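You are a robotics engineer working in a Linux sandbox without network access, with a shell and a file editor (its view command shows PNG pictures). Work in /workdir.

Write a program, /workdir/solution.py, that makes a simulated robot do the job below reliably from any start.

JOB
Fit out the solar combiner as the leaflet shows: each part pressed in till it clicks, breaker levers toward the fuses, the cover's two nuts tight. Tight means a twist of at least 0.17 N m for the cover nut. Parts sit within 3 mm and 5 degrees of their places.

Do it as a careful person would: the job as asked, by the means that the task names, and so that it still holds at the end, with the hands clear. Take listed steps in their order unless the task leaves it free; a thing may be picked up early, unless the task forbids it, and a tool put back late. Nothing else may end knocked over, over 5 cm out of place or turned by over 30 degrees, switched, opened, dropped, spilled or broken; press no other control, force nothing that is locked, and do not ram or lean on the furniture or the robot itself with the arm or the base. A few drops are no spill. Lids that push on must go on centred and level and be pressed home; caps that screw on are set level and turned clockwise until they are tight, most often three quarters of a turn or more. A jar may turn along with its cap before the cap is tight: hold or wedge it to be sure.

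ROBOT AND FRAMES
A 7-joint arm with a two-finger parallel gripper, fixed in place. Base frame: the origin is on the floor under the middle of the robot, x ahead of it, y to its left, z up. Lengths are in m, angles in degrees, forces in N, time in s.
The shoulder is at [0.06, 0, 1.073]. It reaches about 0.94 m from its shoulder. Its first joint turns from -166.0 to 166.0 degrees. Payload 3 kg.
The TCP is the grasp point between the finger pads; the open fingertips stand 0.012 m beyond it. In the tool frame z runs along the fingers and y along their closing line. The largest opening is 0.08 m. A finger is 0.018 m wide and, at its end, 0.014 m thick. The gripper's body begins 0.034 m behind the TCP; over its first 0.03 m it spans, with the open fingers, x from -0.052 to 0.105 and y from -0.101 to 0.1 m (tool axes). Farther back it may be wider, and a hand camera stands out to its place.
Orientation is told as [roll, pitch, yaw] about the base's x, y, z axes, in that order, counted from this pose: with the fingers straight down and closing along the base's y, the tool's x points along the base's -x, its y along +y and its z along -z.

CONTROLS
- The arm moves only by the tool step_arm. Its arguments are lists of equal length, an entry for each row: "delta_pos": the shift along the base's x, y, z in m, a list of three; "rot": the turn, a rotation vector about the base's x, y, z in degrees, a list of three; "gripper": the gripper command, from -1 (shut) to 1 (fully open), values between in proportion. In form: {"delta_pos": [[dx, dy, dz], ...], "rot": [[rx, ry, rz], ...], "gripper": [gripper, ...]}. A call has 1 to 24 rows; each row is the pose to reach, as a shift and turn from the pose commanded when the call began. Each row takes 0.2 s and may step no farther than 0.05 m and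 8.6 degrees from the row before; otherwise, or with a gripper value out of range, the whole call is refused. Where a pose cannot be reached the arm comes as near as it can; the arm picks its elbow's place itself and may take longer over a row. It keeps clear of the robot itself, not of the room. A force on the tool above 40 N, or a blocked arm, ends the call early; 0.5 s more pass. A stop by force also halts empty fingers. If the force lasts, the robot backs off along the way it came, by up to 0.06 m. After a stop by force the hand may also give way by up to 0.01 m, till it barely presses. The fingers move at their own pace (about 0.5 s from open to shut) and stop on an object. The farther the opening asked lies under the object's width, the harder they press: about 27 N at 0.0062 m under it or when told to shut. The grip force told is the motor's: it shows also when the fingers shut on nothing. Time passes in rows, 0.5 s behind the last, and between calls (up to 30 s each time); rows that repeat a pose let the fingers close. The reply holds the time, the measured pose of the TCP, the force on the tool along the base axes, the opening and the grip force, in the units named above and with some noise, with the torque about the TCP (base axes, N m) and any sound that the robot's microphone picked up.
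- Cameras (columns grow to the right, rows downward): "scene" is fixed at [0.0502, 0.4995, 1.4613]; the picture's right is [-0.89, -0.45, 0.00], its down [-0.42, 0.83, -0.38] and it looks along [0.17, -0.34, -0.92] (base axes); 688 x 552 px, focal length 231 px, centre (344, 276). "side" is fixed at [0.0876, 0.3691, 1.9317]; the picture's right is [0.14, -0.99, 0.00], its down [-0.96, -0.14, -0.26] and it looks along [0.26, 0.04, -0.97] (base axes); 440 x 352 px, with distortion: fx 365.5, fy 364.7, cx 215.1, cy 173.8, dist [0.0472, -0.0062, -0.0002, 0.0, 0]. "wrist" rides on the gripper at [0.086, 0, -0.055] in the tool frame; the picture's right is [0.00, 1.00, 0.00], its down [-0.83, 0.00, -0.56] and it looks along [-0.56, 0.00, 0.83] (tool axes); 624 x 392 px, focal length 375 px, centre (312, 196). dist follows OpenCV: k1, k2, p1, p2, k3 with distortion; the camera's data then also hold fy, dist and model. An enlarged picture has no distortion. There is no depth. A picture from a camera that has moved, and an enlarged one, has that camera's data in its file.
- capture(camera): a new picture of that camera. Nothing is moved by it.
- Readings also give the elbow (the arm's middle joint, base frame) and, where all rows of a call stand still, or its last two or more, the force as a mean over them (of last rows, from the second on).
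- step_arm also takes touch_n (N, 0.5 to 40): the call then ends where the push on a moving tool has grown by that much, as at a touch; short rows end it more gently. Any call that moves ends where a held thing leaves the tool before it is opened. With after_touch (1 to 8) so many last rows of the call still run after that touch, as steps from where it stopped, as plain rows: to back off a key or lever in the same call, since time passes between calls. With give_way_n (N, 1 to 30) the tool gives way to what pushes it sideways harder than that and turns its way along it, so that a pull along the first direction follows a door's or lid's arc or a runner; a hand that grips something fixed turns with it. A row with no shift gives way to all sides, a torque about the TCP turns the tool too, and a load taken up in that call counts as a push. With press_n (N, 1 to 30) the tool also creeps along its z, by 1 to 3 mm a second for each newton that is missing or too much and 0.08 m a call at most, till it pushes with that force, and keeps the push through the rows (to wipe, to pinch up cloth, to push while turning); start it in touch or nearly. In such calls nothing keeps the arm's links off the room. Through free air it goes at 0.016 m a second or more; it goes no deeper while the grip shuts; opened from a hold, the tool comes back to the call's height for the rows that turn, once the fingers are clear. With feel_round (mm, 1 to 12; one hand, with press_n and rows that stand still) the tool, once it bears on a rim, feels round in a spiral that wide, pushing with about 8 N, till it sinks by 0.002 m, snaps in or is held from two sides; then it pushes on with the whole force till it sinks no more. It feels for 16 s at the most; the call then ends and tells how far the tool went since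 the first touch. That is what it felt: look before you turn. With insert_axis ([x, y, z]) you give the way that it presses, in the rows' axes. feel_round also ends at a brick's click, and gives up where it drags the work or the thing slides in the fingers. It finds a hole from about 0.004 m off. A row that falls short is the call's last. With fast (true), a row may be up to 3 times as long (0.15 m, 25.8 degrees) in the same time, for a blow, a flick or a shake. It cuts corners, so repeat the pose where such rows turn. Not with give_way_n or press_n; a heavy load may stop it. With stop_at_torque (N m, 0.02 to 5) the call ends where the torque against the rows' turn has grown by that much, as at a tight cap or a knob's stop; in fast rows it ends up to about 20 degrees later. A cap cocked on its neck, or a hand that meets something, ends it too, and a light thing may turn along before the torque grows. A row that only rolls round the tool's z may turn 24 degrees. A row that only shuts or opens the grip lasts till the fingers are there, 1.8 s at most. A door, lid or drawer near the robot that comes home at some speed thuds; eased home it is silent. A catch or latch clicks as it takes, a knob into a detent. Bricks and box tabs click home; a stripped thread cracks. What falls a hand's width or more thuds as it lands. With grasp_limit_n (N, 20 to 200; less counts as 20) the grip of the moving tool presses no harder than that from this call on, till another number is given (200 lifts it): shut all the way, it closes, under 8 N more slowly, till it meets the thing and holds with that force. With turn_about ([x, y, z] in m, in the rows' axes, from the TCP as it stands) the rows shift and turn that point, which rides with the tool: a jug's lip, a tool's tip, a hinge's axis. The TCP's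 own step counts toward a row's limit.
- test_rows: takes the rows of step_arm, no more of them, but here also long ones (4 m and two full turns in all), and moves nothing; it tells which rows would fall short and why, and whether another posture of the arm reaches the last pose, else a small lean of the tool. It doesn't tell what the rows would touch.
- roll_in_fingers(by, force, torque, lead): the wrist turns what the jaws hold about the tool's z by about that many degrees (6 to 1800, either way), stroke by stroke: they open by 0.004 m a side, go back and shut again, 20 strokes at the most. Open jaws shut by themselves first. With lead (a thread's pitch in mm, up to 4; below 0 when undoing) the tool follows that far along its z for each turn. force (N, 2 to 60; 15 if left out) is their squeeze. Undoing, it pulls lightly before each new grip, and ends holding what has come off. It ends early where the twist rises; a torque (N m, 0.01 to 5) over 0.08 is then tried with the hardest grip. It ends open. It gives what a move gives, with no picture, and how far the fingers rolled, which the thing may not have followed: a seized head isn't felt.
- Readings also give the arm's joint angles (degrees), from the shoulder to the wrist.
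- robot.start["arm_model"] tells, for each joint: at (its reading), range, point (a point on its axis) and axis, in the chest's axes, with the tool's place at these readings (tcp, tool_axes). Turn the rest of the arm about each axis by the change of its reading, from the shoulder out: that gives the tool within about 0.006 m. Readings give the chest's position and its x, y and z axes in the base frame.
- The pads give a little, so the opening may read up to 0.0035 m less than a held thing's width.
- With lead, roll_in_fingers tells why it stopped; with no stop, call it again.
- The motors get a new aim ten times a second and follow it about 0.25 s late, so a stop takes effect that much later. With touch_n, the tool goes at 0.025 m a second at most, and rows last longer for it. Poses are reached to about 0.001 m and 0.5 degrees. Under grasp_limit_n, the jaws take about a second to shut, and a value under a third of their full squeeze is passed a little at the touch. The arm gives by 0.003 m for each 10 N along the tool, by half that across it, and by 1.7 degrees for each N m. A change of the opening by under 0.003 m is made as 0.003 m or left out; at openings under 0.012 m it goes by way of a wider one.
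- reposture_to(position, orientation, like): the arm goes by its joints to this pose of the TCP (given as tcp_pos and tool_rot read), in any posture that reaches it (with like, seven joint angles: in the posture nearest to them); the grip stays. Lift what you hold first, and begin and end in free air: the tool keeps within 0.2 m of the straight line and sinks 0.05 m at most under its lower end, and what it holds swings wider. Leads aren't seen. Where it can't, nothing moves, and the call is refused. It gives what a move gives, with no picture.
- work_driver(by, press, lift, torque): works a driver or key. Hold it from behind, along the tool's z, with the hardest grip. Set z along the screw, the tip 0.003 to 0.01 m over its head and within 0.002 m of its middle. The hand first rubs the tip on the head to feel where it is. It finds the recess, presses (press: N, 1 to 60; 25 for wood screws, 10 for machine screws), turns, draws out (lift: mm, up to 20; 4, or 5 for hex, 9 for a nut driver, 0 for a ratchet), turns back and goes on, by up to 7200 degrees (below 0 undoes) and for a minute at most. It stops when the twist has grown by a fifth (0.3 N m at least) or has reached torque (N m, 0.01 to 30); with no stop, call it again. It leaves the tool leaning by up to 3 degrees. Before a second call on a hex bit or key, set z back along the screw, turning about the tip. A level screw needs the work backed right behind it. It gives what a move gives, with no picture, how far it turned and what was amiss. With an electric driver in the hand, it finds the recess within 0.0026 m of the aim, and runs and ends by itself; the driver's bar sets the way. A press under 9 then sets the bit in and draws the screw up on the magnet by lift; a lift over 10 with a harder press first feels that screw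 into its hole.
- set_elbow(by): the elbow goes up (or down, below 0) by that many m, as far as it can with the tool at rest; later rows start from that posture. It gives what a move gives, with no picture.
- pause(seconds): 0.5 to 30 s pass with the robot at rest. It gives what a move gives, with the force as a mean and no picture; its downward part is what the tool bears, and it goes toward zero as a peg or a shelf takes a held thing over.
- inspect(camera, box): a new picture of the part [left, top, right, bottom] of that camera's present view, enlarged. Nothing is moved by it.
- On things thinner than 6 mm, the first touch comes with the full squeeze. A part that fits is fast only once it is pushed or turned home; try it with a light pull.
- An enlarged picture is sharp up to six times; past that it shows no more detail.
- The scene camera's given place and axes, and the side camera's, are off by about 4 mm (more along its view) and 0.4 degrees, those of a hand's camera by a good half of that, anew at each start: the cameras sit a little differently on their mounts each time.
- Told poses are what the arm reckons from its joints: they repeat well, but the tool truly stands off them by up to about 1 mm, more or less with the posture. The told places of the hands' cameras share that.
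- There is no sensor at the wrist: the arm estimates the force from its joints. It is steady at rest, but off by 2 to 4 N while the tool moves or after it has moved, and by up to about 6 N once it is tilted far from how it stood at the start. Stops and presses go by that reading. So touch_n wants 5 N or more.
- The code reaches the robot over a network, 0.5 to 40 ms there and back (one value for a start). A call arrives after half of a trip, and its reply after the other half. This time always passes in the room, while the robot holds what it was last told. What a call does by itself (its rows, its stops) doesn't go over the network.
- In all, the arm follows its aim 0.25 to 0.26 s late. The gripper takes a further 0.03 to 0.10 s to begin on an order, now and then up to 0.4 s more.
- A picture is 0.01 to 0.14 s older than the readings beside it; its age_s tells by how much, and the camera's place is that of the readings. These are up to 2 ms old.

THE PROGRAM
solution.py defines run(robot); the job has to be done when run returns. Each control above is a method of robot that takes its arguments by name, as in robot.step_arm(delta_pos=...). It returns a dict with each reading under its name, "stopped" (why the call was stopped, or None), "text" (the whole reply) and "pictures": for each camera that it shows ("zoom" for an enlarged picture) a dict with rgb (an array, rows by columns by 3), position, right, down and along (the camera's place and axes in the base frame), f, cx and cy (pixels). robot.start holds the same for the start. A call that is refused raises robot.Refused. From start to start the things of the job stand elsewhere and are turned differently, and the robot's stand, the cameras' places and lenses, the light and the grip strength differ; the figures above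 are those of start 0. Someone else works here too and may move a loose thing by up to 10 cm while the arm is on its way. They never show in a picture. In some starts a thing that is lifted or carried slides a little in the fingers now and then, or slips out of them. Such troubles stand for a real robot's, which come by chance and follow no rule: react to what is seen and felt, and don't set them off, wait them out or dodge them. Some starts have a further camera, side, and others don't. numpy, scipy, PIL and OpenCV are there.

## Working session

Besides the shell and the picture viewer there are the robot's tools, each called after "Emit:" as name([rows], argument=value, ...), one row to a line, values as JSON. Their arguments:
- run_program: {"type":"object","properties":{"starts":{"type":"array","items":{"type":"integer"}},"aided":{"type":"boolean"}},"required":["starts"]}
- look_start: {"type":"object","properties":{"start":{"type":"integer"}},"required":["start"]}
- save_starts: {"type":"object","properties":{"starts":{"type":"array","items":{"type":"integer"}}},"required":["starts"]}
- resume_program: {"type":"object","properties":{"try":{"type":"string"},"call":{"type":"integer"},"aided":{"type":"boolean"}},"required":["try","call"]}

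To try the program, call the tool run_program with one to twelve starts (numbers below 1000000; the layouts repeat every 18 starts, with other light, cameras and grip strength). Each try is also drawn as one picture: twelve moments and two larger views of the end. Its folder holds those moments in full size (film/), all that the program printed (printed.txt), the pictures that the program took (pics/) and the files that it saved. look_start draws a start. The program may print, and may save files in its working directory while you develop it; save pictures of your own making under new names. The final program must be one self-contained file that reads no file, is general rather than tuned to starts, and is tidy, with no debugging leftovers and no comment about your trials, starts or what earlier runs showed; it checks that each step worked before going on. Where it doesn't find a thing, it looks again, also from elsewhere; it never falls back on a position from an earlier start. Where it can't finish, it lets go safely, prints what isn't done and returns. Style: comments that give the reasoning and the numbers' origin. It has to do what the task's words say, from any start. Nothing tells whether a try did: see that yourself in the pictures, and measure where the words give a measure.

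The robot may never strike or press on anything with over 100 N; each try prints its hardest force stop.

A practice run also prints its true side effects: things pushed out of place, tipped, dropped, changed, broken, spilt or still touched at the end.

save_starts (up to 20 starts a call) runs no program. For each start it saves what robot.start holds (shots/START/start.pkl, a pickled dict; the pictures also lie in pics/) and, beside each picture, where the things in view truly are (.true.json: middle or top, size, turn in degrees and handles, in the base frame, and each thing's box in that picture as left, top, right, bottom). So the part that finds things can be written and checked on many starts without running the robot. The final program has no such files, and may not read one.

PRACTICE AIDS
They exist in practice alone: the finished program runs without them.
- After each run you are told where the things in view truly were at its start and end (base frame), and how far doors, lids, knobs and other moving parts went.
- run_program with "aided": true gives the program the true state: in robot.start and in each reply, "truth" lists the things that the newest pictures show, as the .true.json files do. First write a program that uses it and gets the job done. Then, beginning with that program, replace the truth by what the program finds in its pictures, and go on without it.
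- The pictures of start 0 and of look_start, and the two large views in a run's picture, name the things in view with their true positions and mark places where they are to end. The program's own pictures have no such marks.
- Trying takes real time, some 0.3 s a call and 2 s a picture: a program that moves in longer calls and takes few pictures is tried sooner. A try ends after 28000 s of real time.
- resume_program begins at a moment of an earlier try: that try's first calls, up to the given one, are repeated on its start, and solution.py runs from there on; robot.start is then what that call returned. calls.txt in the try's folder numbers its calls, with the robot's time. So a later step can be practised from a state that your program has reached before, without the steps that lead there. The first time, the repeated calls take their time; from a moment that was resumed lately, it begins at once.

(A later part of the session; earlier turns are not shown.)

```bash
cd /workdir && cp -r src src_0920 && cat src/a_head.py src/b_kin.py src/c_shape.py
```

```text
"""Fits out the solar combiner in the leaflet's order.

Surge plugs (red, green, red), breakers, comb bar, fuses (blue, yellow, yellow,
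blue), fuse guard, clear cover, cover nuts.

Everything is located by fitting edge models to the hand camera's pictures. Just
before a part goes in, part and box are measured in one picture, so the errors of
the camera and of the arm cancel and a slide in the fingers is allowed for.

Poses are 4 x 4 matrices. Lengths are in m (shapes are given in mm), angles in degrees.
"""
import functools
import itertools
import re

import cv2
import numpy as np
from scipy.spatial import ConvexHull
from scipy.spatial.transform import Rotation

MM = 0.001
UP = np.array([0.0, 0.0, 1.0])
TABLE_Z = 0.740  # height of the bench top


class Trouble(Exception):
    """A step did not work out; the message says what was seen or felt."""


# ---------------------------------------------------------------- poses

def pose(position=(0, 0, 0), axes=np.eye(3)):
    out = np.eye(4)
    out[:3, :3], out[:3, 3] = axes, position
    return out


def shift(x=0.0, y=0.0, z=0.0):
    return pose((x, y, z))


def turn(axis, degrees):
    i, j = {'x': (1, 2), 'y': (2, 0), 'z': (0, 1)}[axis]
    out, c, s = np.eye(4), np.cos(np.radians(degrees)), np.sin(np.radians(degrees))
    out[i, i], out[i, j], out[j, i], out[j, j] = c, -s, s, c
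    return out


def twist(v):
    """Pose from a shift (m) and a rotation vector (rad)."""
    return pose(v[:3], Rotation.from_rotvec(v[3:6]).as_matrix())


def inverse(p):
    return pose(-p[:3, :3].T @ p[:3, 3], p[:3, :3].T)


def apply(p, points):
    return np.asarray(points, float) @ p[:3, :3].T + p[:3, 3]


def heading(v):
    return float(np.degrees(np.arctan2(v[1], v[0])))


def wrap(degrees, period=360.0):
    return (degrees + period / 2) % period - period / 2


def turn_between(a, b):
    """Rotation vector (degrees, base axes) that takes pose a to pose b."""
    return Rotation.from_matrix(b[:3, :3] @ a[:3, :3].T).as_rotvec(degrees=True)


def apart(a, b):
    """Distance and angle between two poses."""
    return float(np.linalg.norm(a[:3, 3] - b[:3, 3])), float(np.linalg.norm(turn_between(a, b)))


def raised(p, by):
    return shift(z=by) @ p


def at_height(p, z):
    return raised(p, z - p[2, 3])


FINGERS_DOWN = turn('y', 180)


def tool_pose(position, yaw, lean=0.0):
    """Fingers down. A lean above 0 lifts the camera's side, about the closing line."""
    return pose(position) @ turn('z', yaw) @ turn('y', lean) @ FINGERS_DOWN


def tool_yaw(p):
    return heading(p[:3, 1]) - 90


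# ---------------------------------------------------------------- kinematics

STRAIGHT_ELBOW = 27.0  # the fourth joint's reading


class Chain:
    """The arm's joints as robot.start tells them; used to plan what can be reached."""

    def __init__(self, start):
        model = start['arm_model']
        chest = pose(start['chest position'], np.array(start['chest axes']).T)
        self.zero = np.array(model['at'], float)
        self.low, self.high = np.array(model['range'], float).T
        self.points = apply(chest, model['point'])
        self.axes = np.array(model['axis']) @ chest[:3, :3].T
        self.axes /= np.linalg.norm(self.axes, axis=1)[:, None]
        self.tool = chest @ pose(model['tcp'], Rotation.from_matrix(np.array(model['tool_axes']).T).as_matrix())
        self.shoulder = self.points[0]
        self.skew = np.array([np.cross(np.eye(3), a) for a in self.axes])

    def forward(self, joints):
        """The tool's pose, and a point on and the axis of each joint."""
        angle = np.radians(joints - self.zero)[:, None, None]
        turns = np.eye(3) + np.sin(angle) * self.skew + (1 - np.cos(angle)) * (self.skew @ self.skew)
        axes, position = np.eye(3), np.zeros(3)
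        points, lines = np.empty((7, 3)), np.empty((7, 3))
        for k in range(7):
            points[k], lines[k] = axes @ self.points[k] + position, axes @ self.axes[k]
            axes = axes @ turns[k]
            position = points[k] - axes @ self.points[k]
        return pose(position, axes) @ self.tool, points, lines

    def bearing(self, p):
        return heading(p[:3, 3] - self.shoulder)

    def too_far(self, goal):
        """The stretched arm spans 0.72 m; its last joint lies 0.088 m beyond that and 0.21 m behind the TCP."""
        return np.linalg.norm(goal[:3, 3] - 0.21 * goal[:3, 2] - self.shoulder) > 0.81

    def solve(self, goal, spare=6.0, wrist=55.0):
        """Joint angles for a pose, elbow up and `spare` degrees inside each limit, or None."""
        bearing = self.bearing(goal)
        roll = wrap(bearing - tool_yaw(goal) + 45) - 45  # the last joint's range is centred on -45
        joints = np.array([bearing, 25, 0, 100, 0, wrist, roll], float)
        low, high = self.low + spare, self.high - spare
        low[3] = STRAIGHT_ELBOW + 9
        low[2], high[2] = -20.0, 20.0  # the elbow is to stay up
        for _ in range(0 if self.too_far(goal) else 16):
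            now, points, lines = self.forward(joints)
            miss = np.r_[goal[:3, 3] - now[:3, 3], 0.3 * np.radians(turn_between(now, goal))]
            if np.linalg.norm(miss) < 3e-4:
                return joints
            jacobian = np.r_[np.cross(lines, now[:3, 3] - points).T, 0.3 * lines.T]
            jacobian[:, 2] *= 0.3  # swing the elbow sideways only where that is needed
            damping = min(2e-4, 1e-6 + miss @ miss)  # eased near the goal, or a straight wrist would take long
            step = jacobian.T @ np.linalg.solve(jacobian @ jacobian.T + damping * np.eye(6), miss)
            step[2] *= 0.3
            step = np.degrees(step)
            joints = np.clip(joints + step * min(1.0, 25 / np.abs(step).max()), low, high)
        return self.solve(goal, spare, -15.0) if wrist > 0 and joints[5] < 10 else None  # try the wrist bent back

    def stiff_wristed(self, joints, targets):
        """Poses by which the TCP gets to these points, one after the other, by the first four joints alone."""
        poses = [self.forward(joints)[0]]
        for target in targets:
            for _ in range(25):
                now, points, lines = self.forward(joints)
                miss = target - now[:3, 3]
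                if np.linalg.norm(miss) < 0.01:
                    break
                jacobian = np.cross(lines[:4], now[:3, 3] - points[:4]).T
                step = np.degrees(np.linalg.lstsq(jacobian, miss * min(1.0, 0.02 / np.linalg.norm(miss)), rcond=0.05)[0])
                eased = np.clip(joints, self.low + 8, self.high - 8) - joints  # joints at their ends come off them
                joints = joints + np.r_[step * min(1.0, 5 / np.abs(step).sum()), 0, 0, 0] + np.clip(eased, -1, 1)
                joints = np.clip(joints, self.low, self.high)
                poses.append(self.forward(joints)[0])
        return poses

    def arc(self, start, goal):
        """Poses along a swing round the shoulder, turning the hand the way that keeps its last joint in range."""
        def polar(p):
            out = p[:3, 3] - self.shoulder
            bearing, yaw = heading(out), tool_yaw(p)
            tilt = Rotation.from_matrix((turn('z', -yaw) @ p @ FINGERS_DOWN)[:3, :3]).as_rotvec()
            return np.r_[np.hypot(*out[:2]), bearing, p[2, 3], wrap(yaw - bearing - 45) + 45, tilt]

        a, b = polar(start), polar(goal)
        distance, angle = apart(start, goal)
        for count in itertools.count(max(1, int(distance / 0.04), int(max(angle, abs(b[1] + b[3] - a[1] - a[3])) / 7))):
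            poses = []
            for k in range(count + 1):
                radius, bearing, z, yaw, *tilt = a + (b - a) * k / count
                poses.append(shift(*self.shoulder[:2], z) @ turn('z', bearing) @ shift(radius)
                             @ turn('z', yaw) @ twist(np.r_[0, 0, 0, tilt]) @ FINGERS_DOWN)
            if (np.max([apart(p, q) for p, q in zip(poses, poses[1:])], axis=0) < (0.04, 7.0)).all():
                return poses[1:]


# ---------------------------------------------------------------- shapes

def block(x, y, z, colour=None, bevel=(0, 0)):
    """A block from its three ranges; bevel cuts its lower and its upper rim."""
    rings = [(z[0], bevel[0]), (z[0] + bevel[0], 0), (z[1] - bevel[1], 0), (z[1], bevel[1])]
    return [(a, b, h) for h, cut in rings for a in (x[0] + cut, x[1] - cut) for b in (y[0] + cut, y[1] - cut)], colour


def round_bar(diameter, span, colour=None, centre=(0, 0), axis='z'):
    angles = np.arange(24) * np.pi / 12
    ring = np.c_[np.cos(angles), np.sin(angles)] * diameter / 2 + centre
    return [(a, b, h) if axis == 'z' else (a, h, b) for h in span for a, b in ring], colour


def joined(first, second):
    """The convex solid that spans two others."""
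    return first[0] + second[0], first[1]


def patch(x, y, z, colour=None, facing=UP):
    """A printed rectangle: a range along two axes, one number along the axis that it faces."""
    a, b, c, d = itertools.product(*(v if np.ndim(v) else (v,) for v in (x, y, z)))
    return np.array([a, b, d, c], float), colour, np.array(facing, float)


def disc(diameter, x, y, z, colour=None):
    return np.array(round_bar(diameter, (z,), centre=(x, y))[0])[::2], colour, UP


class Shape:
    """Convex solids and flat prints, with samples along their edges and on their coloured faces."""

    def __init__(self, solids, prints=(), spacing=2.5, solid_edges=True):
        self.planes, self.solids, rows, self.coats = [], [], [], {}
        for corners, colour in solids:
            hull = ConvexHull(np.unique(np.array(corners, float), axis=0) * MM)
            self.planes.append(np.unique(hull.equations.round(6), axis=0))
            self.solids.append(hull.points[hull.vertices])
            for face, others in enumerate(hull.neighbors if solid_edges else ()):
                n1 = hull.equations[face, :3]
                self._coat(colour, hull.points[hull.simplices[face]], n1)
                for k, other in enumerate(others):
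                    n2 = hull.equations[other, :3]
                    if face < other and n1 @ n2 < 0.999:
                        a, b = hull.points[np.delete(hull.simplices[face], k)]
                        rows += self._along(a, b, n1, n2, n1 @ n2 < 0.8, spacing)
        for corners, colour, normal in prints:
            for a, b in zip(corners * MM, np.roll(corners, -1, 0) * MM):
                rows += self._along(a, b, normal, normal, True, spacing)
                self._coat(colour, np.array([a, b, corners.mean(0) * MM]), normal)
        self.point, self.tangent, self.n1, self.n2, self.crease = (
            [np.array(column) for column in zip(*rows)] if rows else [None] * 5)
        self.coats = {colour: [np.array(column) for column in zip(*spots)] for colour, spots in self.coats.items()}
        self.pieces = [(np.array(part[0]) * MM, part[1]) for part in (*solids, *prints)]
        self.parts = {colour: np.concatenate([p for p, own in self.pieces if own == colour]) for colour in self.coats}
        self.corners = np.concatenate(self.solids)
        self.firsts = np.cumsum([0] + [len(s) for s in self.solids[:-1]])
        self.low, self.high = self.corners.min(0), self.corners.max(0)
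        self.middle, self.radius = (self.low + self.high) / 2, np.linalg.norm(self.high - self.low) / 2

    @staticmethod
    def _along(a, b, n1, n2, crease, spacing):
        length = np.linalg.norm(b - a)
        count = int(round(length / (spacing * MM))) or int(length > MM)
        return [(a + (b - a) * (k + 1) / (count + 1), (b - a) / length, n1, n2, crease) for k in range(count)]

    def _coat(self, colour, triangle, normal):
        area = np.linalg.norm(np.cross(triangle[1] - triangle[0], triangle[2] - triangle[0])) / 2
        if colour and area > 4 * MM * MM:
            n = int(np.clip(np.sqrt(area) / (7 * MM), 0, 4))
            shares = np.array([(i, j, n - i - j) for i in range(n + 1) for j in range(n + 1 - i)]) + 0.6
            spots = shares @ triangle / (n + 1.8)
            self.coats.setdefault(colour, []).extend((p, normal * area / len(spots)) for p in spots)

    def distance(self, points):
        """How far points (own frame) lie outside; never more than the true distance."""
        return np.min([(points @ p[:, :3].T + p[:, 3]).max(1) for p in self.planes], axis=0)

    def hides(self, points, eye, grown=-0.3 * MM):
        """Which lines of sight (own frame) pass through the shape."""
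        hidden, sight = np.zeros(len(points), bool), eye - points
        nearest = np.clip(((self.middle - points) * sight).sum(1) / (sight ** 2).sum(1), 0, 1)
        near = np.linalg.norm(points + nearest[:, None] * sight - self.middle, axis=1) < self.radius + 3 * MM
        for p in self.planes if near.any() else ():
            depth, rate = points[near] @ p[:, :3].T + p[:, 3] - grown, sight[near] @ p[:, :3].T
            when = -depth / np.where(np.abs(rate) < 1e-12, 1e-12, rate)
            enter, leave = np.where(rate < 0, when, 0).max(1), np.where(rate >= 0, when, 1).min(1)
            hidden[near] |= np.maximum(enter, 0) < np.minimum(leave, 1)
        return hidden

    def edges(self, at, eye):
        """Indices of the edge samples that show from `eye`: outline, creases and prints."""
        eye = apply(inverse(at), eye)
        sight = eye - self.point
        sight /= np.linalg.norm(sight, axis=1)[:, None]
        c1, c2 = (sight * self.n1).sum(1), (sight * self.n2).sum(1)
        index = np.flatnonzero((c1 * c2 < 0) | (self.crease & (np.minimum(c1, c2) > 0.12)))
        return index[~self.hides(self.point[index], eye)]

    def faces(self, at, eye):
        """For each colour: the points of that colour that show from `eye`, and the area that each stands for."""
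        own_eye = apply(inverse(at), eye)
        for colour, (points, areas) in self.coats.items():
            sight = own_eye - points
            weight = (sight * areas).sum(1) / np.linalg.norm(sight, axis=1)
            seen = weight > 0
            seen[seen] = ~self.hides(points[seen], own_eye)
            yield colour, apply(at, points[seen]), weight[seen]


def lowest(shape, at):
    """The height of a shape's lowest point above the bench."""
    return float((shape.corners @ at[2, :3]).min() + at[2, 3] - TABLE_Z)


def gap(first, first_at, second, second_at):
    """The clearance between two shapes, from their extents along separating axes; never more than it truly is."""
    between = inverse(first_at) @ second_at
    rough = np.linalg.norm(apply(between, second.middle) - first.middle) - first.radius - second.radius
    if rough > 0.03:
        return rough
    own, other = np.eye(3), between[:3, :3].T
    axes = np.r_[own, other, np.cross(own[:, None], other).reshape(9, 3), [apply(between, second.middle) * (1, 1, 0)]]
    length = np.linalg.norm(axes, axis=1)
    axes = axes[length > 0.01] / length[length > 0.01, None]
    a, b = first.corners @ axes.T, apply(between, second.corners) @ axes.T
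    ahead = np.minimum.reduceat(b, second.firsts) - np.maximum.reduceat(a, first.firsts)[:, None]
    behind = np.minimum.reduceat(a, first.firsts)[:, None] - np.maximum.reduceat(b, second.firsts)
    return float(np.maximum(ahead, behind).max(2).min())
```

```bash
cd /workdir && cat src/d_models.py
```

```text
# ---------------------------------------------------------------- the kit
# All sizes were measured in calibrated close-up pictures.
# The box's frame: origin on the bench under its middle, x toward the breakers, y to the rear.

FLOOR = 16.3  # the floor of the pockets, which is also the level of the colour marks
POCKET_Y, CLIP_Y = 40.0, -52.0
PLUG_POCKETS = (('red plug', -67.0), ('green plug', -45.5), ('red plug', -24.0))
BREAKER_POCKETS = (24.0, 45.5, 67.0)
FUSE_CLIPS = (('blue fuse', -48.0), ('yellow fuse', -16.0), ('yellow fuse', 16.0), ('blue fuse', 48.0))
POSTS = (-103.0, 103.0)
POST_TOP, STUD_TOP, RIM_TOP = 95.5, 106.0, 33.0


def both(half):
    return -half, half


def _box():
    marks = [(x, CLIP_Y, 12.2, 24.2, kind.split()[0]) for kind, x in FUSE_CLIPS]
    marks += [(x, 8, 16.2, 10.2, kind.split()[0]) for kind, x in PLUG_POCKETS]
    pockets = [x for _, x in PLUG_POCKETS] + list(BREAKER_POCKETS)
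    marks += [(x, POCKET_Y + dy, 6.2, 8.2, 'copper') for x in pockets for dy in both(13)]
    prints = [patch((x - w / 2, x + w / 2), (y - d / 2, y + d / 2), FLOOR, colour) for x, y, w, d, colour in marks]
    solids = [block(both(124), span, (0, RIM_TOP)) for span in ((-101, -93), (93, 101))]
    solids += [block(span, both(101), (0, RIM_TOP)) for span in ((-124, -116), (116, 124))]
    solids += [block(both(136), both(12), (0, 5)), block(both(60), (-113, -100), (0, 24))]  # fixing tabs, cable glands
    solids += [round_bar(16, (0, POST_TOP), centre=(x, 0)) for x in POSTS]
    solids += [round_bar(6, (POST_TOP, STUD_TOP), centre=(x, 0)) for x in POSTS]
    for centre, half in ((-45.5, 23), (45.5, 39.5)):  # the pockets' walls
        y, z = (POCKET_Y - half - 1.5, POCKET_Y + half + 1.5), (0, FLOOR + 11)
        solids += [block((x - 1.5, x + 1.5), y, z) for x in centre + 21.5 * np.arange(-1.5, 2)]
        solids += [block((centre - 33, centre + 33), (e - 1, e + 1), z) for e in (POCKET_Y - half, POCKET_Y + half)]
    for side in both(1):  # the clips' leaves and end stops
        y = sorted(CLIP_Y + side * np.array([15, 26]))
        solids += [block((x + dx - 1.5, x + dx + 1.5), y, (FLOOR, FLOOR + 19), 'copper')
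                   for _, x in FUSE_CLIPS for dx in both(8.5)]
        solids += [block(both(56), sorted(CLIP_Y + side * np.array([26.5, 29])), (FLOOR, FLOOR + 17), 'copper')]
    solids += [block(both(82), (-3, 83), (0, FLOOR - 0.5)), block(both(64), (-82, -22), (0, FLOOR - 0.5))]
    solids += [block(both(116), both(93), (0, 6))]
    return Shape(solids, prints, solid_edges=False)


BOX = _box()


class Kind:
    """A sort of loose thing. All its measures are given in mm.

    sign: the colour that gives it away, about how wide that patch is and where its middle lies.
    rests: the ways it can lie, likeliest first, each with the turn about the vertical after which it looks the same.
    holds: the line along which the fingers close, the width there and where the pads' middle goes; best first.
    top: where the shut fingers can push it down, and the line along which they then lie side by side.
    bulk: the room that it takes up, where that is more than what shows in pictures.
    glint: a sign for use inside the box, where its own would not stand out.
    """

    def __init__(self, name, shape, sign, rests, holds=(), top=None, bulk=None, glint=None):
        self.name, self.shape, self.bulk = name, shape, bulk or shape
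        self.sign, self.sign_at = (sign[0], sign[1] * MM), np.array(sign[2]) * MM
        colour, width, point = glint or sign
        self.glint, self.glint_at = (colour, width * MM), np.array(point) * MM
        self.rests, self.round = rests, rests[0][1] == 0
        self.holds = [(np.array(line), width * MM, np.array(point) * MM) for line, width, point in holds]
        self.top = top and (np.array(top[0]) * MM, top[1])
        self.view_height = max(0.03, self.bulk.radius / 2)  # about where its colour is after a fall

    def tumbles(self):
        """Ways it may come to lie after a fall, like `rests`: first the usual ones, then slanting ones, then all others."""
        downs = [v for v in itertools.product((-1, -0.4, 0, 0.4, 1), repeat=3) if np.abs(v).max() == 1]
        downs = np.array(downs) / np.linalg.norm(downs, axis=1)[:, None]
        off = np.max([downs @ rest[2, :3] for rest, _ in self.rests], axis=0)
        tilts = [(pose(axes=Rotation.align_vectors([UP], [v])[0].as_matrix()), 360) for v in downs]
        return [self.rests] + [[t for t, near in zip(tilts, off) if low < near <= high] for low, high in ((0.8, 0.99), (0.3, 0.8))]

    def resting(self, rest, position, yaw):
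        """The pose in which it lies with its middle above `position`."""
        at = turn('z', yaw) @ rest
        middle = apply(at, self.shape.middle)
        return pose(np.asarray(position) - (middle[0], middle[1], apply(at, self.bulk.corners)[:, 2].min())) @ at

    def levelled(self, at, floor):
        """The pose next to `at` in which one of its axes is vertical and it stands on the floor."""
        axis = at[:3, np.abs(at[2, :3]).argmax()]
        rest = twist(np.r_[0, 0, 0, np.cross(axis * np.sign(axis[2]), UP)]) @ pose(axes=at[:3, :3])
        return self.resting(rest, (*apply(at, self.shape.middle)[:2], floor), 0)

    def squared(self, at):
        """The same without a change in height, and only if it is nearly level; small tilts are errors of the fit."""
        if self.round and abs(at[2, 2]) < 0.99:  # any side of a nut may count as its back, any of a fuse as its top
            at = at @ turn('z', heading(-at[2]) - 90)
        if self.name.endswith('fuse'):
            at = at @ turn('y', heading(at[2, [2, 0]]))
        level = self.levelled(at, 0)
        level = raised(level, (apply(at, self.shape.middle) - apply(level, self.shape.middle))[2])
        return level if apart(level, at)[1] < 6 else at

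    def unspun(self, at, before):
        """A round thing's turn about its own axis does not show, so it is kept as it was."""
        return at @ turn('z', -heading((inverse(before) @ at)[:2, 0])) if self.round else at


X, Y, Z = np.eye(3)
UPRIGHT, UPSIDE_DOWN = np.eye(4), turn('y', 180)
ON_LEFT, ON_RIGHT, ON_BACK = turn('y', -90), turn('y', 90), turn('x', -90)


def _plug(colour):
    shape = Shape([block(both(9), both(22.5), (0, 54), colour, (1.4, 1.0))])
    rests = [(ON_LEFT, 180), (UPRIGHT, 180), (ON_BACK, 180)]
    holds = [(Y, 45, (0, 0, z)) for z in (43, 27, 11)] + [(Z, 54, (0, y, 27)) for y in (0, -12, 12)]
    holds += [(X, 18, (0, y, z)) for y, z in ((0, 43), (-12, 27), (12, 27), (0, 11))]
    holds += [(Y, 45, (0, 0, z)) for z in (50, 4)]  # by its very end, at the end of the arm's reach
    return Kind(colour + ' plug', shape, (colour, 22, (0, 0, 27)), rests, holds, ((0, 0, 54), Y))


def _fuse(colour):
    solids = [round_bar(14, both(16), colour, axis='y')]
    solids += [round_bar(14.1, span, 'plain', axis='y') for span in ((-25.4, -16), (16, 25.4))]
    holds = [(X, 14, (0, y, 3)) for y in (0, -14, 14, -25, 25)] + [(Y, 51, (x, 0, 3)) for x in (0, -6, 6)]
    return Kind(colour + ' fuse', Shape(solids), (colour, 7, (0, 0, 0)), [(UPRIGHT, 180)], holds, ((0, 0, 7), Y))


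def _breaker():  # the lever is on its -y side, the hole for the comb on its +y side
    solids = [block(both(9), both(39), (0, 44.5), 'pale', (1.8, 0)), block(both(9), both(22.5), (44.5, 67), 'pale'),
              block(both(5.8), (-16.3, -7.2), (67, 74), 'blue', (0, 0.6))]
    rests = [(UPRIGHT, 360), (ON_LEFT, 360), (ON_RIGHT, 360)]
    holds = [(Y, 45, (0, 0, 58)), (Y, 45, (0, 0, 63)), (X, 18, (0, 0, 57)), (Z, 67, (0, 9, 33))]
    holds += [(Z, 44.5, (0, y, 22)) for y in both(33)]
    shape = Shape(solids, [disc(6.5, 0, 31, 44.5)])
    return Kind('breaker', shape, ('blue', 7, (0, -12, 71)), rests, holds, ((0, 9, 67), Y))


def _comb():
    solids = [block(both(28.8), both(6), (10, 23.3), 'dark'), block(both(9.75), both(5.9), (23.3, 43), 'dark')]
    solids += [round_bar(4, (0.5, 10), centre=(x, 0)) for x in (-21.5, 0, 21.5)]
    stripes = [patch(both(27.5), y, (11.5, 15.9), 'copper', (0, np.sign(y), 0)) for y in both(6)]
    holds = [(X, 19.5, (0, 0, 41)), (X, 19.5, (0, 0, 35)), (X, 58, (0, 0, 17)), (Z, 43, (0, 0, 21.5)), (Y, 12, (0, 0, 33))]
    shape = Shape(solids, stripes, 2.0)
    return Kind('comb bar', shape, ('dark', 12, (0, 0, 25)), [(ON_BACK, 360)], holds, ((0, 0, 43), X),
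                glint=('copper', 5, (0, 0, 14)))


def _nut():
    shape = Shape([round_bar(14.7, (0, 9.3), 'dark'), round_bar(21.8, (9.3, 23.8), 'dark')], spacing=1.6)
    holds = [(turn('z', angle)[:3, 0], 22, (0, 0, 17)) for angle in range(0, 180, 30)] + [(Z, 24, (0, 0, 12))]
    return Kind('cover nut', shape, ('dark', 12, (0, 0, 15)), [(UPRIGHT, 0), (UPSIDE_DOWN, 0), (ON_BACK, 360)], holds)


def _guard():
    solids = [block(both(68.8), both(33), (0, 33.4), 'orange'), block(both(24.5), both(5), (33.4, 51.8), 'orange')]
    rests = [(UPRIGHT, 180), (UPSIDE_DOWN, 180), (ON_BACK, 360), (ON_LEFT, 360)]
    holds = [(X, 49, (0, 0, 44)), (X, 49, (0, 0, 48)), (Y, 10, (0, 0, 44))]
    holds += [(Y, 66, (x, 0, z)) for end, z in ((50, 25), (58, 10), (58, 24)) for x in both(end)]
    return Kind('fuse guard', Shape(solids, spacing=4), ('orange', 60, (0, 0, 30)), rests, holds, ((0, 0, 52), X))


def _cover():  # only its handle shows well
    handle = block(both(49.8), both(15), (74, 94.5))
    shape = Shape([handle], [patch(both(45), both(14.5), 94.5, 'yellow')], 3)
    bulk = Shape([handle, block(both(124), both(101), (0, COVER_TOP))], solid_edges=False)
    return Kind('clear cover', shape, ('yellow', 36, (0, 0, 94.5)), [(UPRIGHT, 180)], [(Y, 30, (0, 0, 86))], bulk=bulk)


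def _board():  # two tall ribs at one end; those between the fuses are low
    ribs = [block((x - 4, x + 4), both(29), (BOARD_TOP, 19)) for x in (76, 90)]
    shape = Shape([block(both(110), both(32), (0, BOARD_TOP), 'wood')], spacing=4)
    bulk = Shape([block(both(110), both(32), (0, 11))] + ribs, solid_edges=False)
    return Kind('fuse board', shape, ('wood', 90, (50, 0, BOARD_TOP)), [(UPRIGHT, 360)], bulk=bulk)


BOARD_TOP, COVER_TOP = 8.0, 75.0
KINDS = {kind.name: kind for kind in (_guard(), _cover(), _board(), _plug('red'), _plug('green'),
                                      _fuse('blue'), _fuse('yellow'), _breaker(), _nut(), _comb())}

# The leaflet leans back from its lower edge; in its frame y runs up the sheet and z stands out of it.
LEAFLET = Shape([block(both(210), (0, 328), (-6, 0))], solid_edges=False)
LEAFLET_LEAN = turn('x', 54)


class Step:
    """One part and its place in the box (mm).

    entry: how far above its seat it first meets the box. spins: the turns at which it fits.
    inside: the height above its seat under which it is known to have gone in. push: the force (N) to put it in with.
    short: how far above its seat the fingers must let go, to push it home from above afterwards.
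    lean: how far the hand may lean meanwhile.
    """

    def __init__(self, name, place, entry, inside, push=26, spins=(0, 180), short=0.0, lean=25):
        self.kind, self.push, self.lean = KINDS[name], push, lean
        self.entry, self.inside, self.short = entry * MM, inside * MM, short * MM
        self.seats = [pose(np.array(place) * MM) @ turn('z', spin) for spin in spins]


STEPS = ([Step(name, (x, POCKET_Y, FLOOR), 12, 5) for name, x in PLUG_POCKETS]
         + [Step('breaker', (x, POCKET_Y, FLOOR - 0.3), 12, 5, spins=(0,)) for x in BREAKER_POCKETS]
         + [Step('comb bar', (BREAKER_POCKETS[1], POCKET_Y + 31, FLOOR + 34.2), 10, 7.5, push=8, short=5.5, lean=46)]
         + [Step(name, (x, CLIP_Y, FLOOR + 10.3), 16, 4) for name, x in FUSE_CLIPS]
         + [Step('fuse guard', (0, CLIP_Y, 5.7), 30, 4), Step('clear cover', (0, 0, 26.4), 9, 3, push=15)]
         + [Step('cover nut', (x, 0, 101), 10, 12, push=7, spins=range(0, 360, 30), lean=2) for x in POSTS])
```

```bash
cd /workdir && cat src/e_vision.py src/f_fit.py
```

```text
# ---------------------------------------------------------------- pictures

def ramp(value, low, high):
    return np.clip((value - low) / (high - low), 0, 1)


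def grey_of(rgb):
    """The colour cast: the median tint of the pixels that are nearly grey, as most of the room is."""
    pixels = np.asarray(rgb, np.float32)[::3, ::3].reshape(-1, 3) + 1
    tint = pixels / pixels.mean(1, keepdims=True)
    plain = (np.ptp(tint, axis=1) < 0.3) & (pixels.mean(1) > 25) & (pixels.max(1) < 245)
    return np.median(tint[plain], axis=0) if plain.sum() > 50 else np.ones(3, np.float32)


# The kit's colours in the plane (log red/green, log green/blue): hue, its spread and the least strength.
HUES = {'red': (0, 12, 0.20), 'orange': (40, 12, 0.42), 'copper': (40, 15, 0.12), 'wood': (51, 10, 0.14),
        'yellow': (79, 9, 0.26), 'green': (139, 20, 0.12), 'blue': (-115, 20, 0.12)}


class Picture:
    """A picture with its camera. `mount` corrects the told camera pose, in the camera's own axes.

    blockers: (shape, pose) of what stands in the way of the view.
    """

    def __init__(self, data, mount=np.eye(4), grey=None, blockers=()):
        axes = Rotation.from_matrix(np.c_[data['right'], data['down'], data['along']]).as_matrix()
        self.told = pose(data['position'], axes)
        self.focus = np.array([data['f'], data.get('fy', data['f'])])
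        self.centre = np.array([data['cx'], data['cy']]) - 0.5
        self.bend = data.get('dist', (0, 0))[:2]
        self.rgb = cv2.GaussianBlur(np.asarray(data['rgb'], np.float32), (0, 0), 0.8)
        self.grey = grey_of(self.rgb) if grey is None else grey
        self.size = np.array(self.rgb.shape[1::-1])
        self.blockers, self.line_maps = list(blockers), {}
        self.remount(mount)

    def remount(self, mount):
        self.pose = self.told @ mount
        self.eye = self.pose[:3, 3]

    def project(self, points):
        local = (np.asarray(points) - self.eye) @ self.pose[:3, :3]
        flat = local[..., :2] / np.maximum(local[..., 2:], 1e-3)
        r2 = np.minimum((flat ** 2).sum(-1, keepdims=True), 2.0)
        return flat * (1 + self.bend[0] * r2 + self.bend[1] * r2 ** 2) * self.focus + self.centre

    def point_at(self, pixel, z):
        """Where the hand camera's line of sight through a pixel has height z."""
        ray = self.pose[:3, :3] @ np.r_[(pixel - self.centre) / self.focus, 1]
        return self.eye + ray * (z - self.eye[2]) / min(ray[2], -0.05)

    def scale(self, points):
        """Pixels per metre at these points."""
        return self.focus[0] / np.maximum((np.asarray(points) - self.eye) @ self.pose[:3, 2], 1e-3)

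    def shows(self, pixels, border=2):
        return ((pixels >= border) & (pixels <= self.size - 1 - border)).all(-1)

    def sample(self, pixels, image):
        grid = np.clip(pixels, -9, 9999).astype(np.float32).reshape(-1, pixels.shape[-2], 2)
        values = cv2.remap(image, grid, None, cv2.INTER_LINEAR, borderMode=cv2.BORDER_REPLICATE)
        return values.reshape(pixels.shape[:-1] + values.shape[2:])

    def unblocked(self, points, blockers=()):
        seen = self.shows(self.project(points), 4)
        for shape, where in self.blockers + list(blockers):
            back = inverse(where)
            seen[seen] = ~shape.hides(apply(back, points[seen]), apply(back, self.eye), grown=1.5 * MM)
        return seen

    def share_seen(self, shape, at, blockers=()):
        """The share of a shape's edges that nothing hides."""
        return self.unblocked(apply(at, shape.point[shape.edges(at, self.eye)]), blockers).mean()

    def colours(self):
        """How much each pixel looks like each of the kit's colours, 0 to 1."""
        logs = np.log(self.rgb / self.grey + 12).astype(np.float32)  # the offset calms the grain in dark places
        warm, sunny = logs[..., 0] - logs[..., 1], logs[..., 1] - logs[..., 2]
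        hue, strength = np.degrees(np.arctan2(sunny, warm)), np.hypot(warm, sunny)
        maps = {name: ramp(np.abs(wrap(hue - middle)), spread + 9, spread) * ramp(strength, least, least + 0.12)
                for name, (middle, spread, least) in HUES.items()}
        maps['wood'] *= ramp(strength, 0.62, 0.52)
        maps['plain'] = ramp(strength, 0.24, 0.12)
        # Dark and pale are told against the surroundings, since the light falls off along the bench.
        light = logs.mean(2)
        around = cv2.medianBlur(cv2.resize(light * 40, None, fx=0.25, fy=0.25).astype(np.uint8), 31)
        light -= cv2.resize(around, tuple(self.size)).astype(np.float32) / 40
        maps['dark'] = maps['plain'] * ramp(light, -0.12, -0.40)
        maps['pale'] = maps['plain'] * ramp(light, -0.60, 0.15)
        return maps

    def lines(self, colour):
        """The direction of edges as a vector at twice their angle, about 1 long on the sharpest edge nearby."""
        if colour not in self.line_maps:
            layers = np.dstack([np.sqrt(self.rgb + 8), cv2.GaussianBlur(self.colours[colour], (0, 0), 0.8) * 2.5])
            dx, dy = (cv2.Sobel(layers, -1, *order) / 8 for order in ((1, 0), (0, 1)))
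            xx, yy, xy = (dx * dx).sum(2), (dy * dy).sum(2), (dx * dy).sum(2)
            sharpest = cv2.dilate(xx + yy, np.ones((5, 5), np.uint8)) + 0.25 ** 2
            self.line_maps[colour] = 1.4 * cv2.GaussianBlur(np.dstack([xx - yy, 2 * xy]) / sharpest[..., None], (0, 0), 1)
        return self.line_maps[colour]

    def outside(self, shapes, colour=None):
        """A map that is 0 on and just around these shapes, or their pieces of one colour, and 1 elsewhere."""
        free = np.ones(self.rgb.shape[:2], np.float32)
        for shape, at in shapes:
            for corners in [corners for corners, own in shape.pieces if colour in (None, own)]:
                outline = cv2.convexHull(self.project(apply(at, corners)).clip(-5000, 5000).round().astype(np.int32))
                cv2.fillConvexPoly(free, outline, 0)
                cv2.polylines(free, [outline], True, 0, 5)
        return free

    def colour_match(self, shape, at, offsets=np.zeros((1, 2)), blockers=()):
        """How well a shape's colours are borne out (0 to 1), for each of some shifts in pixels."""
        matches = []
        for colour, points, weight in shape.faces(at, self.eye):
            seen = self.unblocked(points, blockers)
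            if seen.any():
                values = self.sample(self.project(points[seen]) + offsets[:, None], self.colours[colour])
                matches.append(values @ weight[seen] / weight[seen].sum())
        return np.mean(matches, axis=0) if matches else np.zeros(len(offsets))

    def line_match(self, shape, at, offsets, colour):
        """How well a shape's edges are borne out (0 to 1), for each of some shifts in pixels."""
        index = shape.edges(at, self.eye)[::2]
        points = apply(at, shape.point[index])
        pixels = self.project(points)
        dx, dy = (self.project(points + shape.tangent[index] @ at[:3, :3].T * MM) - pixels).T
        wanted = np.c_[dy * dy - dx * dx, -2 * dx * dy] * (self.shows(pixels) / (dx * dx + dy * dy + 1e-9))[:, None]
        found = self.sample(pixels + offsets[:, None], self.lines(colour)).reshape(len(offsets), -1)
        return (found @ wanted.ravel().astype(np.float32)).clip(0) / len(index)

    def outline_match(self, shape, at, offsets, colour):
        """How well a colour stops at the outline of a shape's part of that colour (0 to 1), for each shift."""
        outline = cv2.convexHull(self.project(apply(at, shape.parts[colour])).astype(np.float32))[:, 0]
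        sides = np.roll(outline, -1, 0) - outline
        lengths = np.linalg.norm(sides, axis=1) + 1e-6
        ends = np.cumsum(lengths)
        along = (np.arange(32) + 0.5) / 32 * ends[-1]
        k = np.searchsorted(ends, along)
        pixels = outline[k] + sides[k] * (1 + (along - ends[k]) / lengths[k])[:, None]
        outward = 2 * sides[k, ::-1] * (1, -1) / lengths[k, None]
        inner, outer = (self.sample(pixels + side * outward + offsets[:, None], self.colours[colour]) for side in both(1))
        return (inner - outer).mean(1).clip(0)

    def likeliest(self, shape, poses, span, colour):
        """Tries these poses, each slid by up to `span` m along the bench. Returns the few that match best."""
        scale = self.scale(apply(poses[0], shape.middle))
        steps = np.linspace(-span, span, 2 * int(span / max(2 * MM, 1.5 / scale)) + 3) * scale
        offsets = np.array(list(itertools.product(steps, steps)))
        scores = [self.line_match(shape, at, offsets, colour) for at in poses]
        if colour != 'dark':  # shadows run on from dark things
            scores = [(score + self.outline_match(shape, at, offsets, colour)) / 2 for score, at in zip(scores, poses)]
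        finds = []
        for score, at in sorted(zip(scores, poses), key=lambda pair: -pair[0].max())[:6]:
            likely = np.argsort(-score)[:30]
            score = score[likely] * (0.3 + 0.7 * self.colour_match(shape, at, offsets[likely]))
            finds += [(value, at, offsets[k]) for value, k in zip(score, likely)]
        finds.sort(key=lambda find: -find[0])
        chosen = []
        for value, at, offset in finds:
            if value < max(0.15, 0.8 * finds[0][0]) or len(chosen) == 3:
                break
            middle = apply(at, shape.middle)
            at = pose(self.point_at(self.project(middle) + offset, middle[2]) - middle) @ at
            if all(np.abs(apply(at - other, shape.corners)).max() > 3.5 * MM for other in chosen):
                chosen.append(at)
        return chosen

    def spread_out(self, colour, width, free):
        """A colour's map, blurred to suit patches `width` m wide; the same with a peak on each patch; and the blur."""
        sigma = 0.4 * width * self.scale(self.point_at(self.centre, TABLE_Z))
        level = cv2.GaussianBlur(self.colours[colour] * free * self.outside(self.blockers), (0, 0), sigma)
        return level, level + cv2.GaussianBlur(level, (0, 0), 1.5 * sigma), sigma

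    def patches(self, colour, width, known):
        """The middles (pixels) of patches of a colour, about `width` m wide or more, that no known shape explains."""
        level, height, sigma = self.spread_out(colour, width, self.outside(known))
        window = np.ones((2 * int(2 * sigma) + 1,) * 2, np.uint8)
        rows, columns = np.nonzero((height >= cv2.dilate(height, window)) & (level > 0.3))
        return np.c_[columns, rows][np.argsort(-level[rows, columns])].astype(float)


BOX_MATCH = 0.75  # the box's marks match by 0.9 and more, other things by 0.6 at most


def spot_box(picture):
    """Looks for the box's row of colour marks. Returns how well it matches (0 to 1) and the box's pose."""
    step = 2.5 * MM
    xs, ys = np.arange(-0.5, 1.0, step), np.arange(-1.0, 1.0, step)
    pixels = picture.project(np.dstack(np.broadcast_arrays(xs[None], ys[:, None], TABLE_Z + FLOOR * MM)))
    maps = {colour: cv2.GaussianBlur(picture.sample(pixels, picture.colours[colour]) * picture.shows(pixels), (0, 0), 1.2)
            for colour in ('red', 'green', 'blue', 'yellow', 'plain')}  # blurred, so that the best match is a peak
    marks = [(kind.split()[0], x, CLIP_Y + dy, 1.0) for kind, x in FUSE_CLIPS for dy in both(5)]
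    marks += [(kind.split()[0], x, 8, 1.0) for kind, x in PLUG_POCKETS]
    marks += [('plain', x, CLIP_Y, 0.5) for x in (-80, -32, 0, 32, 80)] + [('plain', x, -12, 0.5) for x in (-40, 0, 40)]
    rows, columns = np.nonzero(maps['yellow'] > 0.3)
    best = (0.0, np.eye(4))
    for yaw in range(0, 360, 3) if len(rows) else ():
        for anchor in both(16):  # either yellow mark
            score = 0
            for colour, x, y, weight in marks:
                dx, dy, _ = np.round(apply(turn('z', yaw), [x - anchor, y - CLIP_Y, 0]) * MM / step).astype(int)
                score = score + weight * maps[colour][np.clip(rows + dy, 0, len(ys) - 1),
                                                      np.clip(columns + dx, 0, len(xs) - 1)]
            k = np.argmax(score)
            match = float(score[k]) / sum(mark[3] for mark in marks)
            if match > best[0]:
                best = (match, shift(xs[columns[k]], ys[rows[k]], TABLE_Z) @ turn('z', yaw)
                        @ shift(-anchor * MM, -CLIP_Y * MM))
    return best


def spot_leaflet(pictures, box):
    """Looks behind the box for a sheet that is lighter than the bench. Returns how well it matches, and its pose."""
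    along, up = np.linspace(-195, 195, 20), np.linspace(20, 150, 6)
    inside, outside = (np.array([(x, bottom, 0) for x in along] + [(x, y, 0) for x in both(side) for y in up]) * MM
                       for bottom, side in ((6, 203), (-14, 222)))
    places = np.array(list(itertools.product(range(-300, 301, 10), range(120, 330, 6), [0]))) * MM
    lights = [np.where(p.outside(p.blockers + [(BOX, box)]), np.log(p.rgb.mean(2) + 12), np.nan) for p in pictures]
    lights = [cv2.copyMakeBorder(light[1:-1, 1:-1], 1, 1, 1, 1, cv2.BORDER_CONSTANT, value=np.nan) for light in lights]
    best = (0.0, None)
    for yaw in range(-30, 31, 2):
        leaning = turn('z', yaw) @ LEAFLET_LEAN
        points = [apply(box, places[:, None] + apply(leaning, side)) for side in (inside, outside)]
        step = np.array([p.sample(p.project(points[0]), light) - p.sample(p.project(points[1]), light)
                         for p, light in zip(pictures, lights)])
        score = (np.nansum((step / 0.3).clip(-1, 1), axis=0) / np.isfinite(step).sum(0).clip(1)).mean(1)
        if score.max() > best[0]:
            best = (float(score.max()), box @ pose(places[score.argmax()]) @ leaning)
    return best


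# ---------------------------------------------------------------- fitting shapes to pictures

class Edges:
    """The steps in colour that a picture shows across a shape's edges, within `reach` of where they are expected."""

    def __init__(self, picture, shape, at, reach, blockers=()):
        index = shape.edges(at, picture.eye)
        points = apply(at, shape.point[index])
        pixels, scale = picture.project(points), picture.scale(points)
        along = picture.project(points + shape.tangent[index] @ at[:3, :3].T * MM) - pixels
        length = np.linalg.norm(along, axis=1)
        keep = picture.unblocked(points, blockers) & (length > 0.25 * scale * MM)
        self.picture, self.own, self.pixels, self.scale = picture, shape.point[index[keep]], pixels[keep], scale[keep]
        along = along[keep] / length[keep, None]
        self.normal = np.c_[-along[:, 1], along[:, 0]]
        if not len(self):
            self.offsets = self.strength = np.zeros((0, 1))
            return
        half = int(np.ceil(reach * np.median(self.scale) * 2)) + 5
        steps = np.arange(-half, half + 1) * 0.5
        line = self.pixels[:, None] + steps[:, None] * self.normal[:, None]
        profile = np.mean([picture.sample(line + k * along[:, None], picture.rgb) for k in (-1.5, 0, 1.5)], axis=0)
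        profile = np.sqrt(profile + 8)  # evens out the contrast between light and shade
        slope = np.linalg.norm(profile[:, 4:] - profile[:, :-4], axis=2)
        left, mid, right = slope[:, :-2], slope[:, 1:-1], slope[:, 2:]
        peak = (mid >= left) & (mid > right)
        self.offsets = steps[3:-3] + 0.25 * np.clip((left - right) / np.minimum(left + right - 2 * mid, -1e-6), -2, 2)
        # Grain gives slopes up to about 0.25; the ripples that sharpening leaves beside a step are discounted.
        rival = cv2.dilate(mid, np.ones((1, 15), np.uint8))
        self.strength = peak * mid ** 2 / (mid ** 2 + 0.5 ** 2) * np.clip(2.5 * mid / (rival + 1e-6) - 0.5, 0, 1)

    def __len__(self):
        return len(self.own)

    def misses(self, at, spread):
        """For each sample: how far (m) the likeliest step lies from the edge, and how much it is trusted."""
        here = ((self.picture.project(apply(at, self.own)) - self.pixels) * self.normal).sum(1)
        miss = (self.offsets - here[:, None]) / self.scale[:, None]
        spread = np.maximum(spread, 0.6 / self.scale)[:, None]
        trust = self.strength * np.exp(-0.5 * (miss / spread) ** 2)
        rows, best = np.arange(len(self)), trust.argmax(1)
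        return miss[rows, best], trust[rows, best]

    def gradient(self, at):
        """The samples, and the direction in space that moves each across its edge in the picture."""
        points, axes = apply(at, self.own), self.picture.pose[:3, :3]
        local = (points - self.picture.eye) @ axes
        return points, np.c_[self.normal, -(self.normal * local[:, :2]).sum(1) / local[:, 2]] @ axes.T


ON_BENCH = (20, 20, 0.7, 1.0, 1.0, 20)  # freedom (mm and degrees) of a thing that rests on the bench
TUMBLED = (20, 20, 20, 15, 15, 15)  # that of one which may lie on anything
EDGE_NOISE = 0.4 * MM
INDEPENDENT = 40  # the errors of neighbouring samples go together, so a fit's samples count as this many at most


def fit(shape, at, pictures, freedom=ON_BENCH, reach=3.0, axes=np.eye(3), blockers=()):
    """Moves a shape onto its edges in the pictures, from up to `reach` mm off.

    freedom: how far it may plausibly be shifted along (mm) and turned about (degrees) each of `axes`.
    Returns the pose and the share of its visible edges that the pictures bear out.
    """
    frame = pose(apply(at, shape.middle), axes)
    start, moved = inverse(frame) @ at, np.zeros(6)
    stiffness = np.diag(1 / np.r_[np.array(freedom[:3]) * MM, np.radians(freedom[3:])] ** 2)
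    spread = reach * MM * 0.7
    while True:
        found = [e for e in (Edges(p, shape, at, 2 * spread, blockers) for p in pictures) if len(e)]
        count = sum(map(len, found))
        if count < 12:
            return at, 0.0
        for _ in range(4):
            normal, right = stiffness.copy(), -stiffness @ moved
            for edges in found:
                miss, trust = edges.misses(at, spread)
                points, across = edges.gradient(at)
                rows = np.c_[across @ axes, np.cross(points - apply(at, shape.middle), across) @ axes]
                weighted = rows.T * trust * min(1, INDEPENDENT / count) / max(EDGE_NOISE, spread / 2) ** 2
                normal, right = normal + weighted @ rows, right + weighted @ miss
            moved = moved + np.linalg.solve(normal, right)
            at = frame @ twist(moved) @ start
        if spread < 0.5 * MM:
            return at, float(np.concatenate([e.misses(at, 0.5 * MM)[1] for e in found]).mean())
        spread *= 0.55


def calibrate(box, pictures):
    """Finds the box's pose and the hand camera's mounting error from views of the box from several places.

    Each view may be a little off by itself too, as the arm's reckoning is.
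    Returns the box's pose and the mount's correction.
    """
    views = []
    for picture in pictures:
        match, at = spot_box(picture)
        if match > BOX_MATCH and apart(at, box)[0] < 0.03:
            at, quality = fit(BOX, at, [picture], (10, 10, 4, 0.4, 0.4, 5))
            edges = Edges(picture, BOX, at, MM)
            miss, trust = edges.misses(at, 0.4 * MM)
            if quality > 0.6:
                views.append((edges, edges.pixels + (miss * edges.scale)[:, None] * edges.normal,
                              np.sqrt(trust) / EDGE_NOISE / edges.scale))
    if len(views) < 2:
        raise Trouble('the box does not show clearly in the hand camera')
    # Box: free on the bench. Mount and views: as far off as the robot's description allows.
    sigma = np.r_[0.05, 0.05, 0.5 * MM, 1e-4, 1e-4, 0.2, [2.5 * MM] * 3, [0.004] * 3,
                  ([0.3 * MM] * 3 + [0.0007] * 3) * len(views)]

    def residuals(v):
        out = [v / sigma]
        for k, (edges, target, weight) in enumerate(views):
            edges.picture.remount(twist(v[6:12]) @ twist(v[12 + 6 * k:]))
            pixels = edges.picture.project(apply(box @ twist(v[:6]), edges.own))
            out.append(((pixels - target) * edges.normal).sum(1) * weight)
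        return np.concatenate(out)

    v = np.zeros(len(sigma))
    for _ in range(4):
        now = residuals(v)
        jacobian = np.array([(residuals(v + d) - now) / 1e-6 for d in 1e-6 * np.eye(len(v))]).T
        v -= np.linalg.lstsq(jacobian, now, rcond=None)[0]
    for picture in pictures:
        picture.remount(twist(v[6:12]))
    return box @ twist(v[:6]), twist(v[6:12])
```

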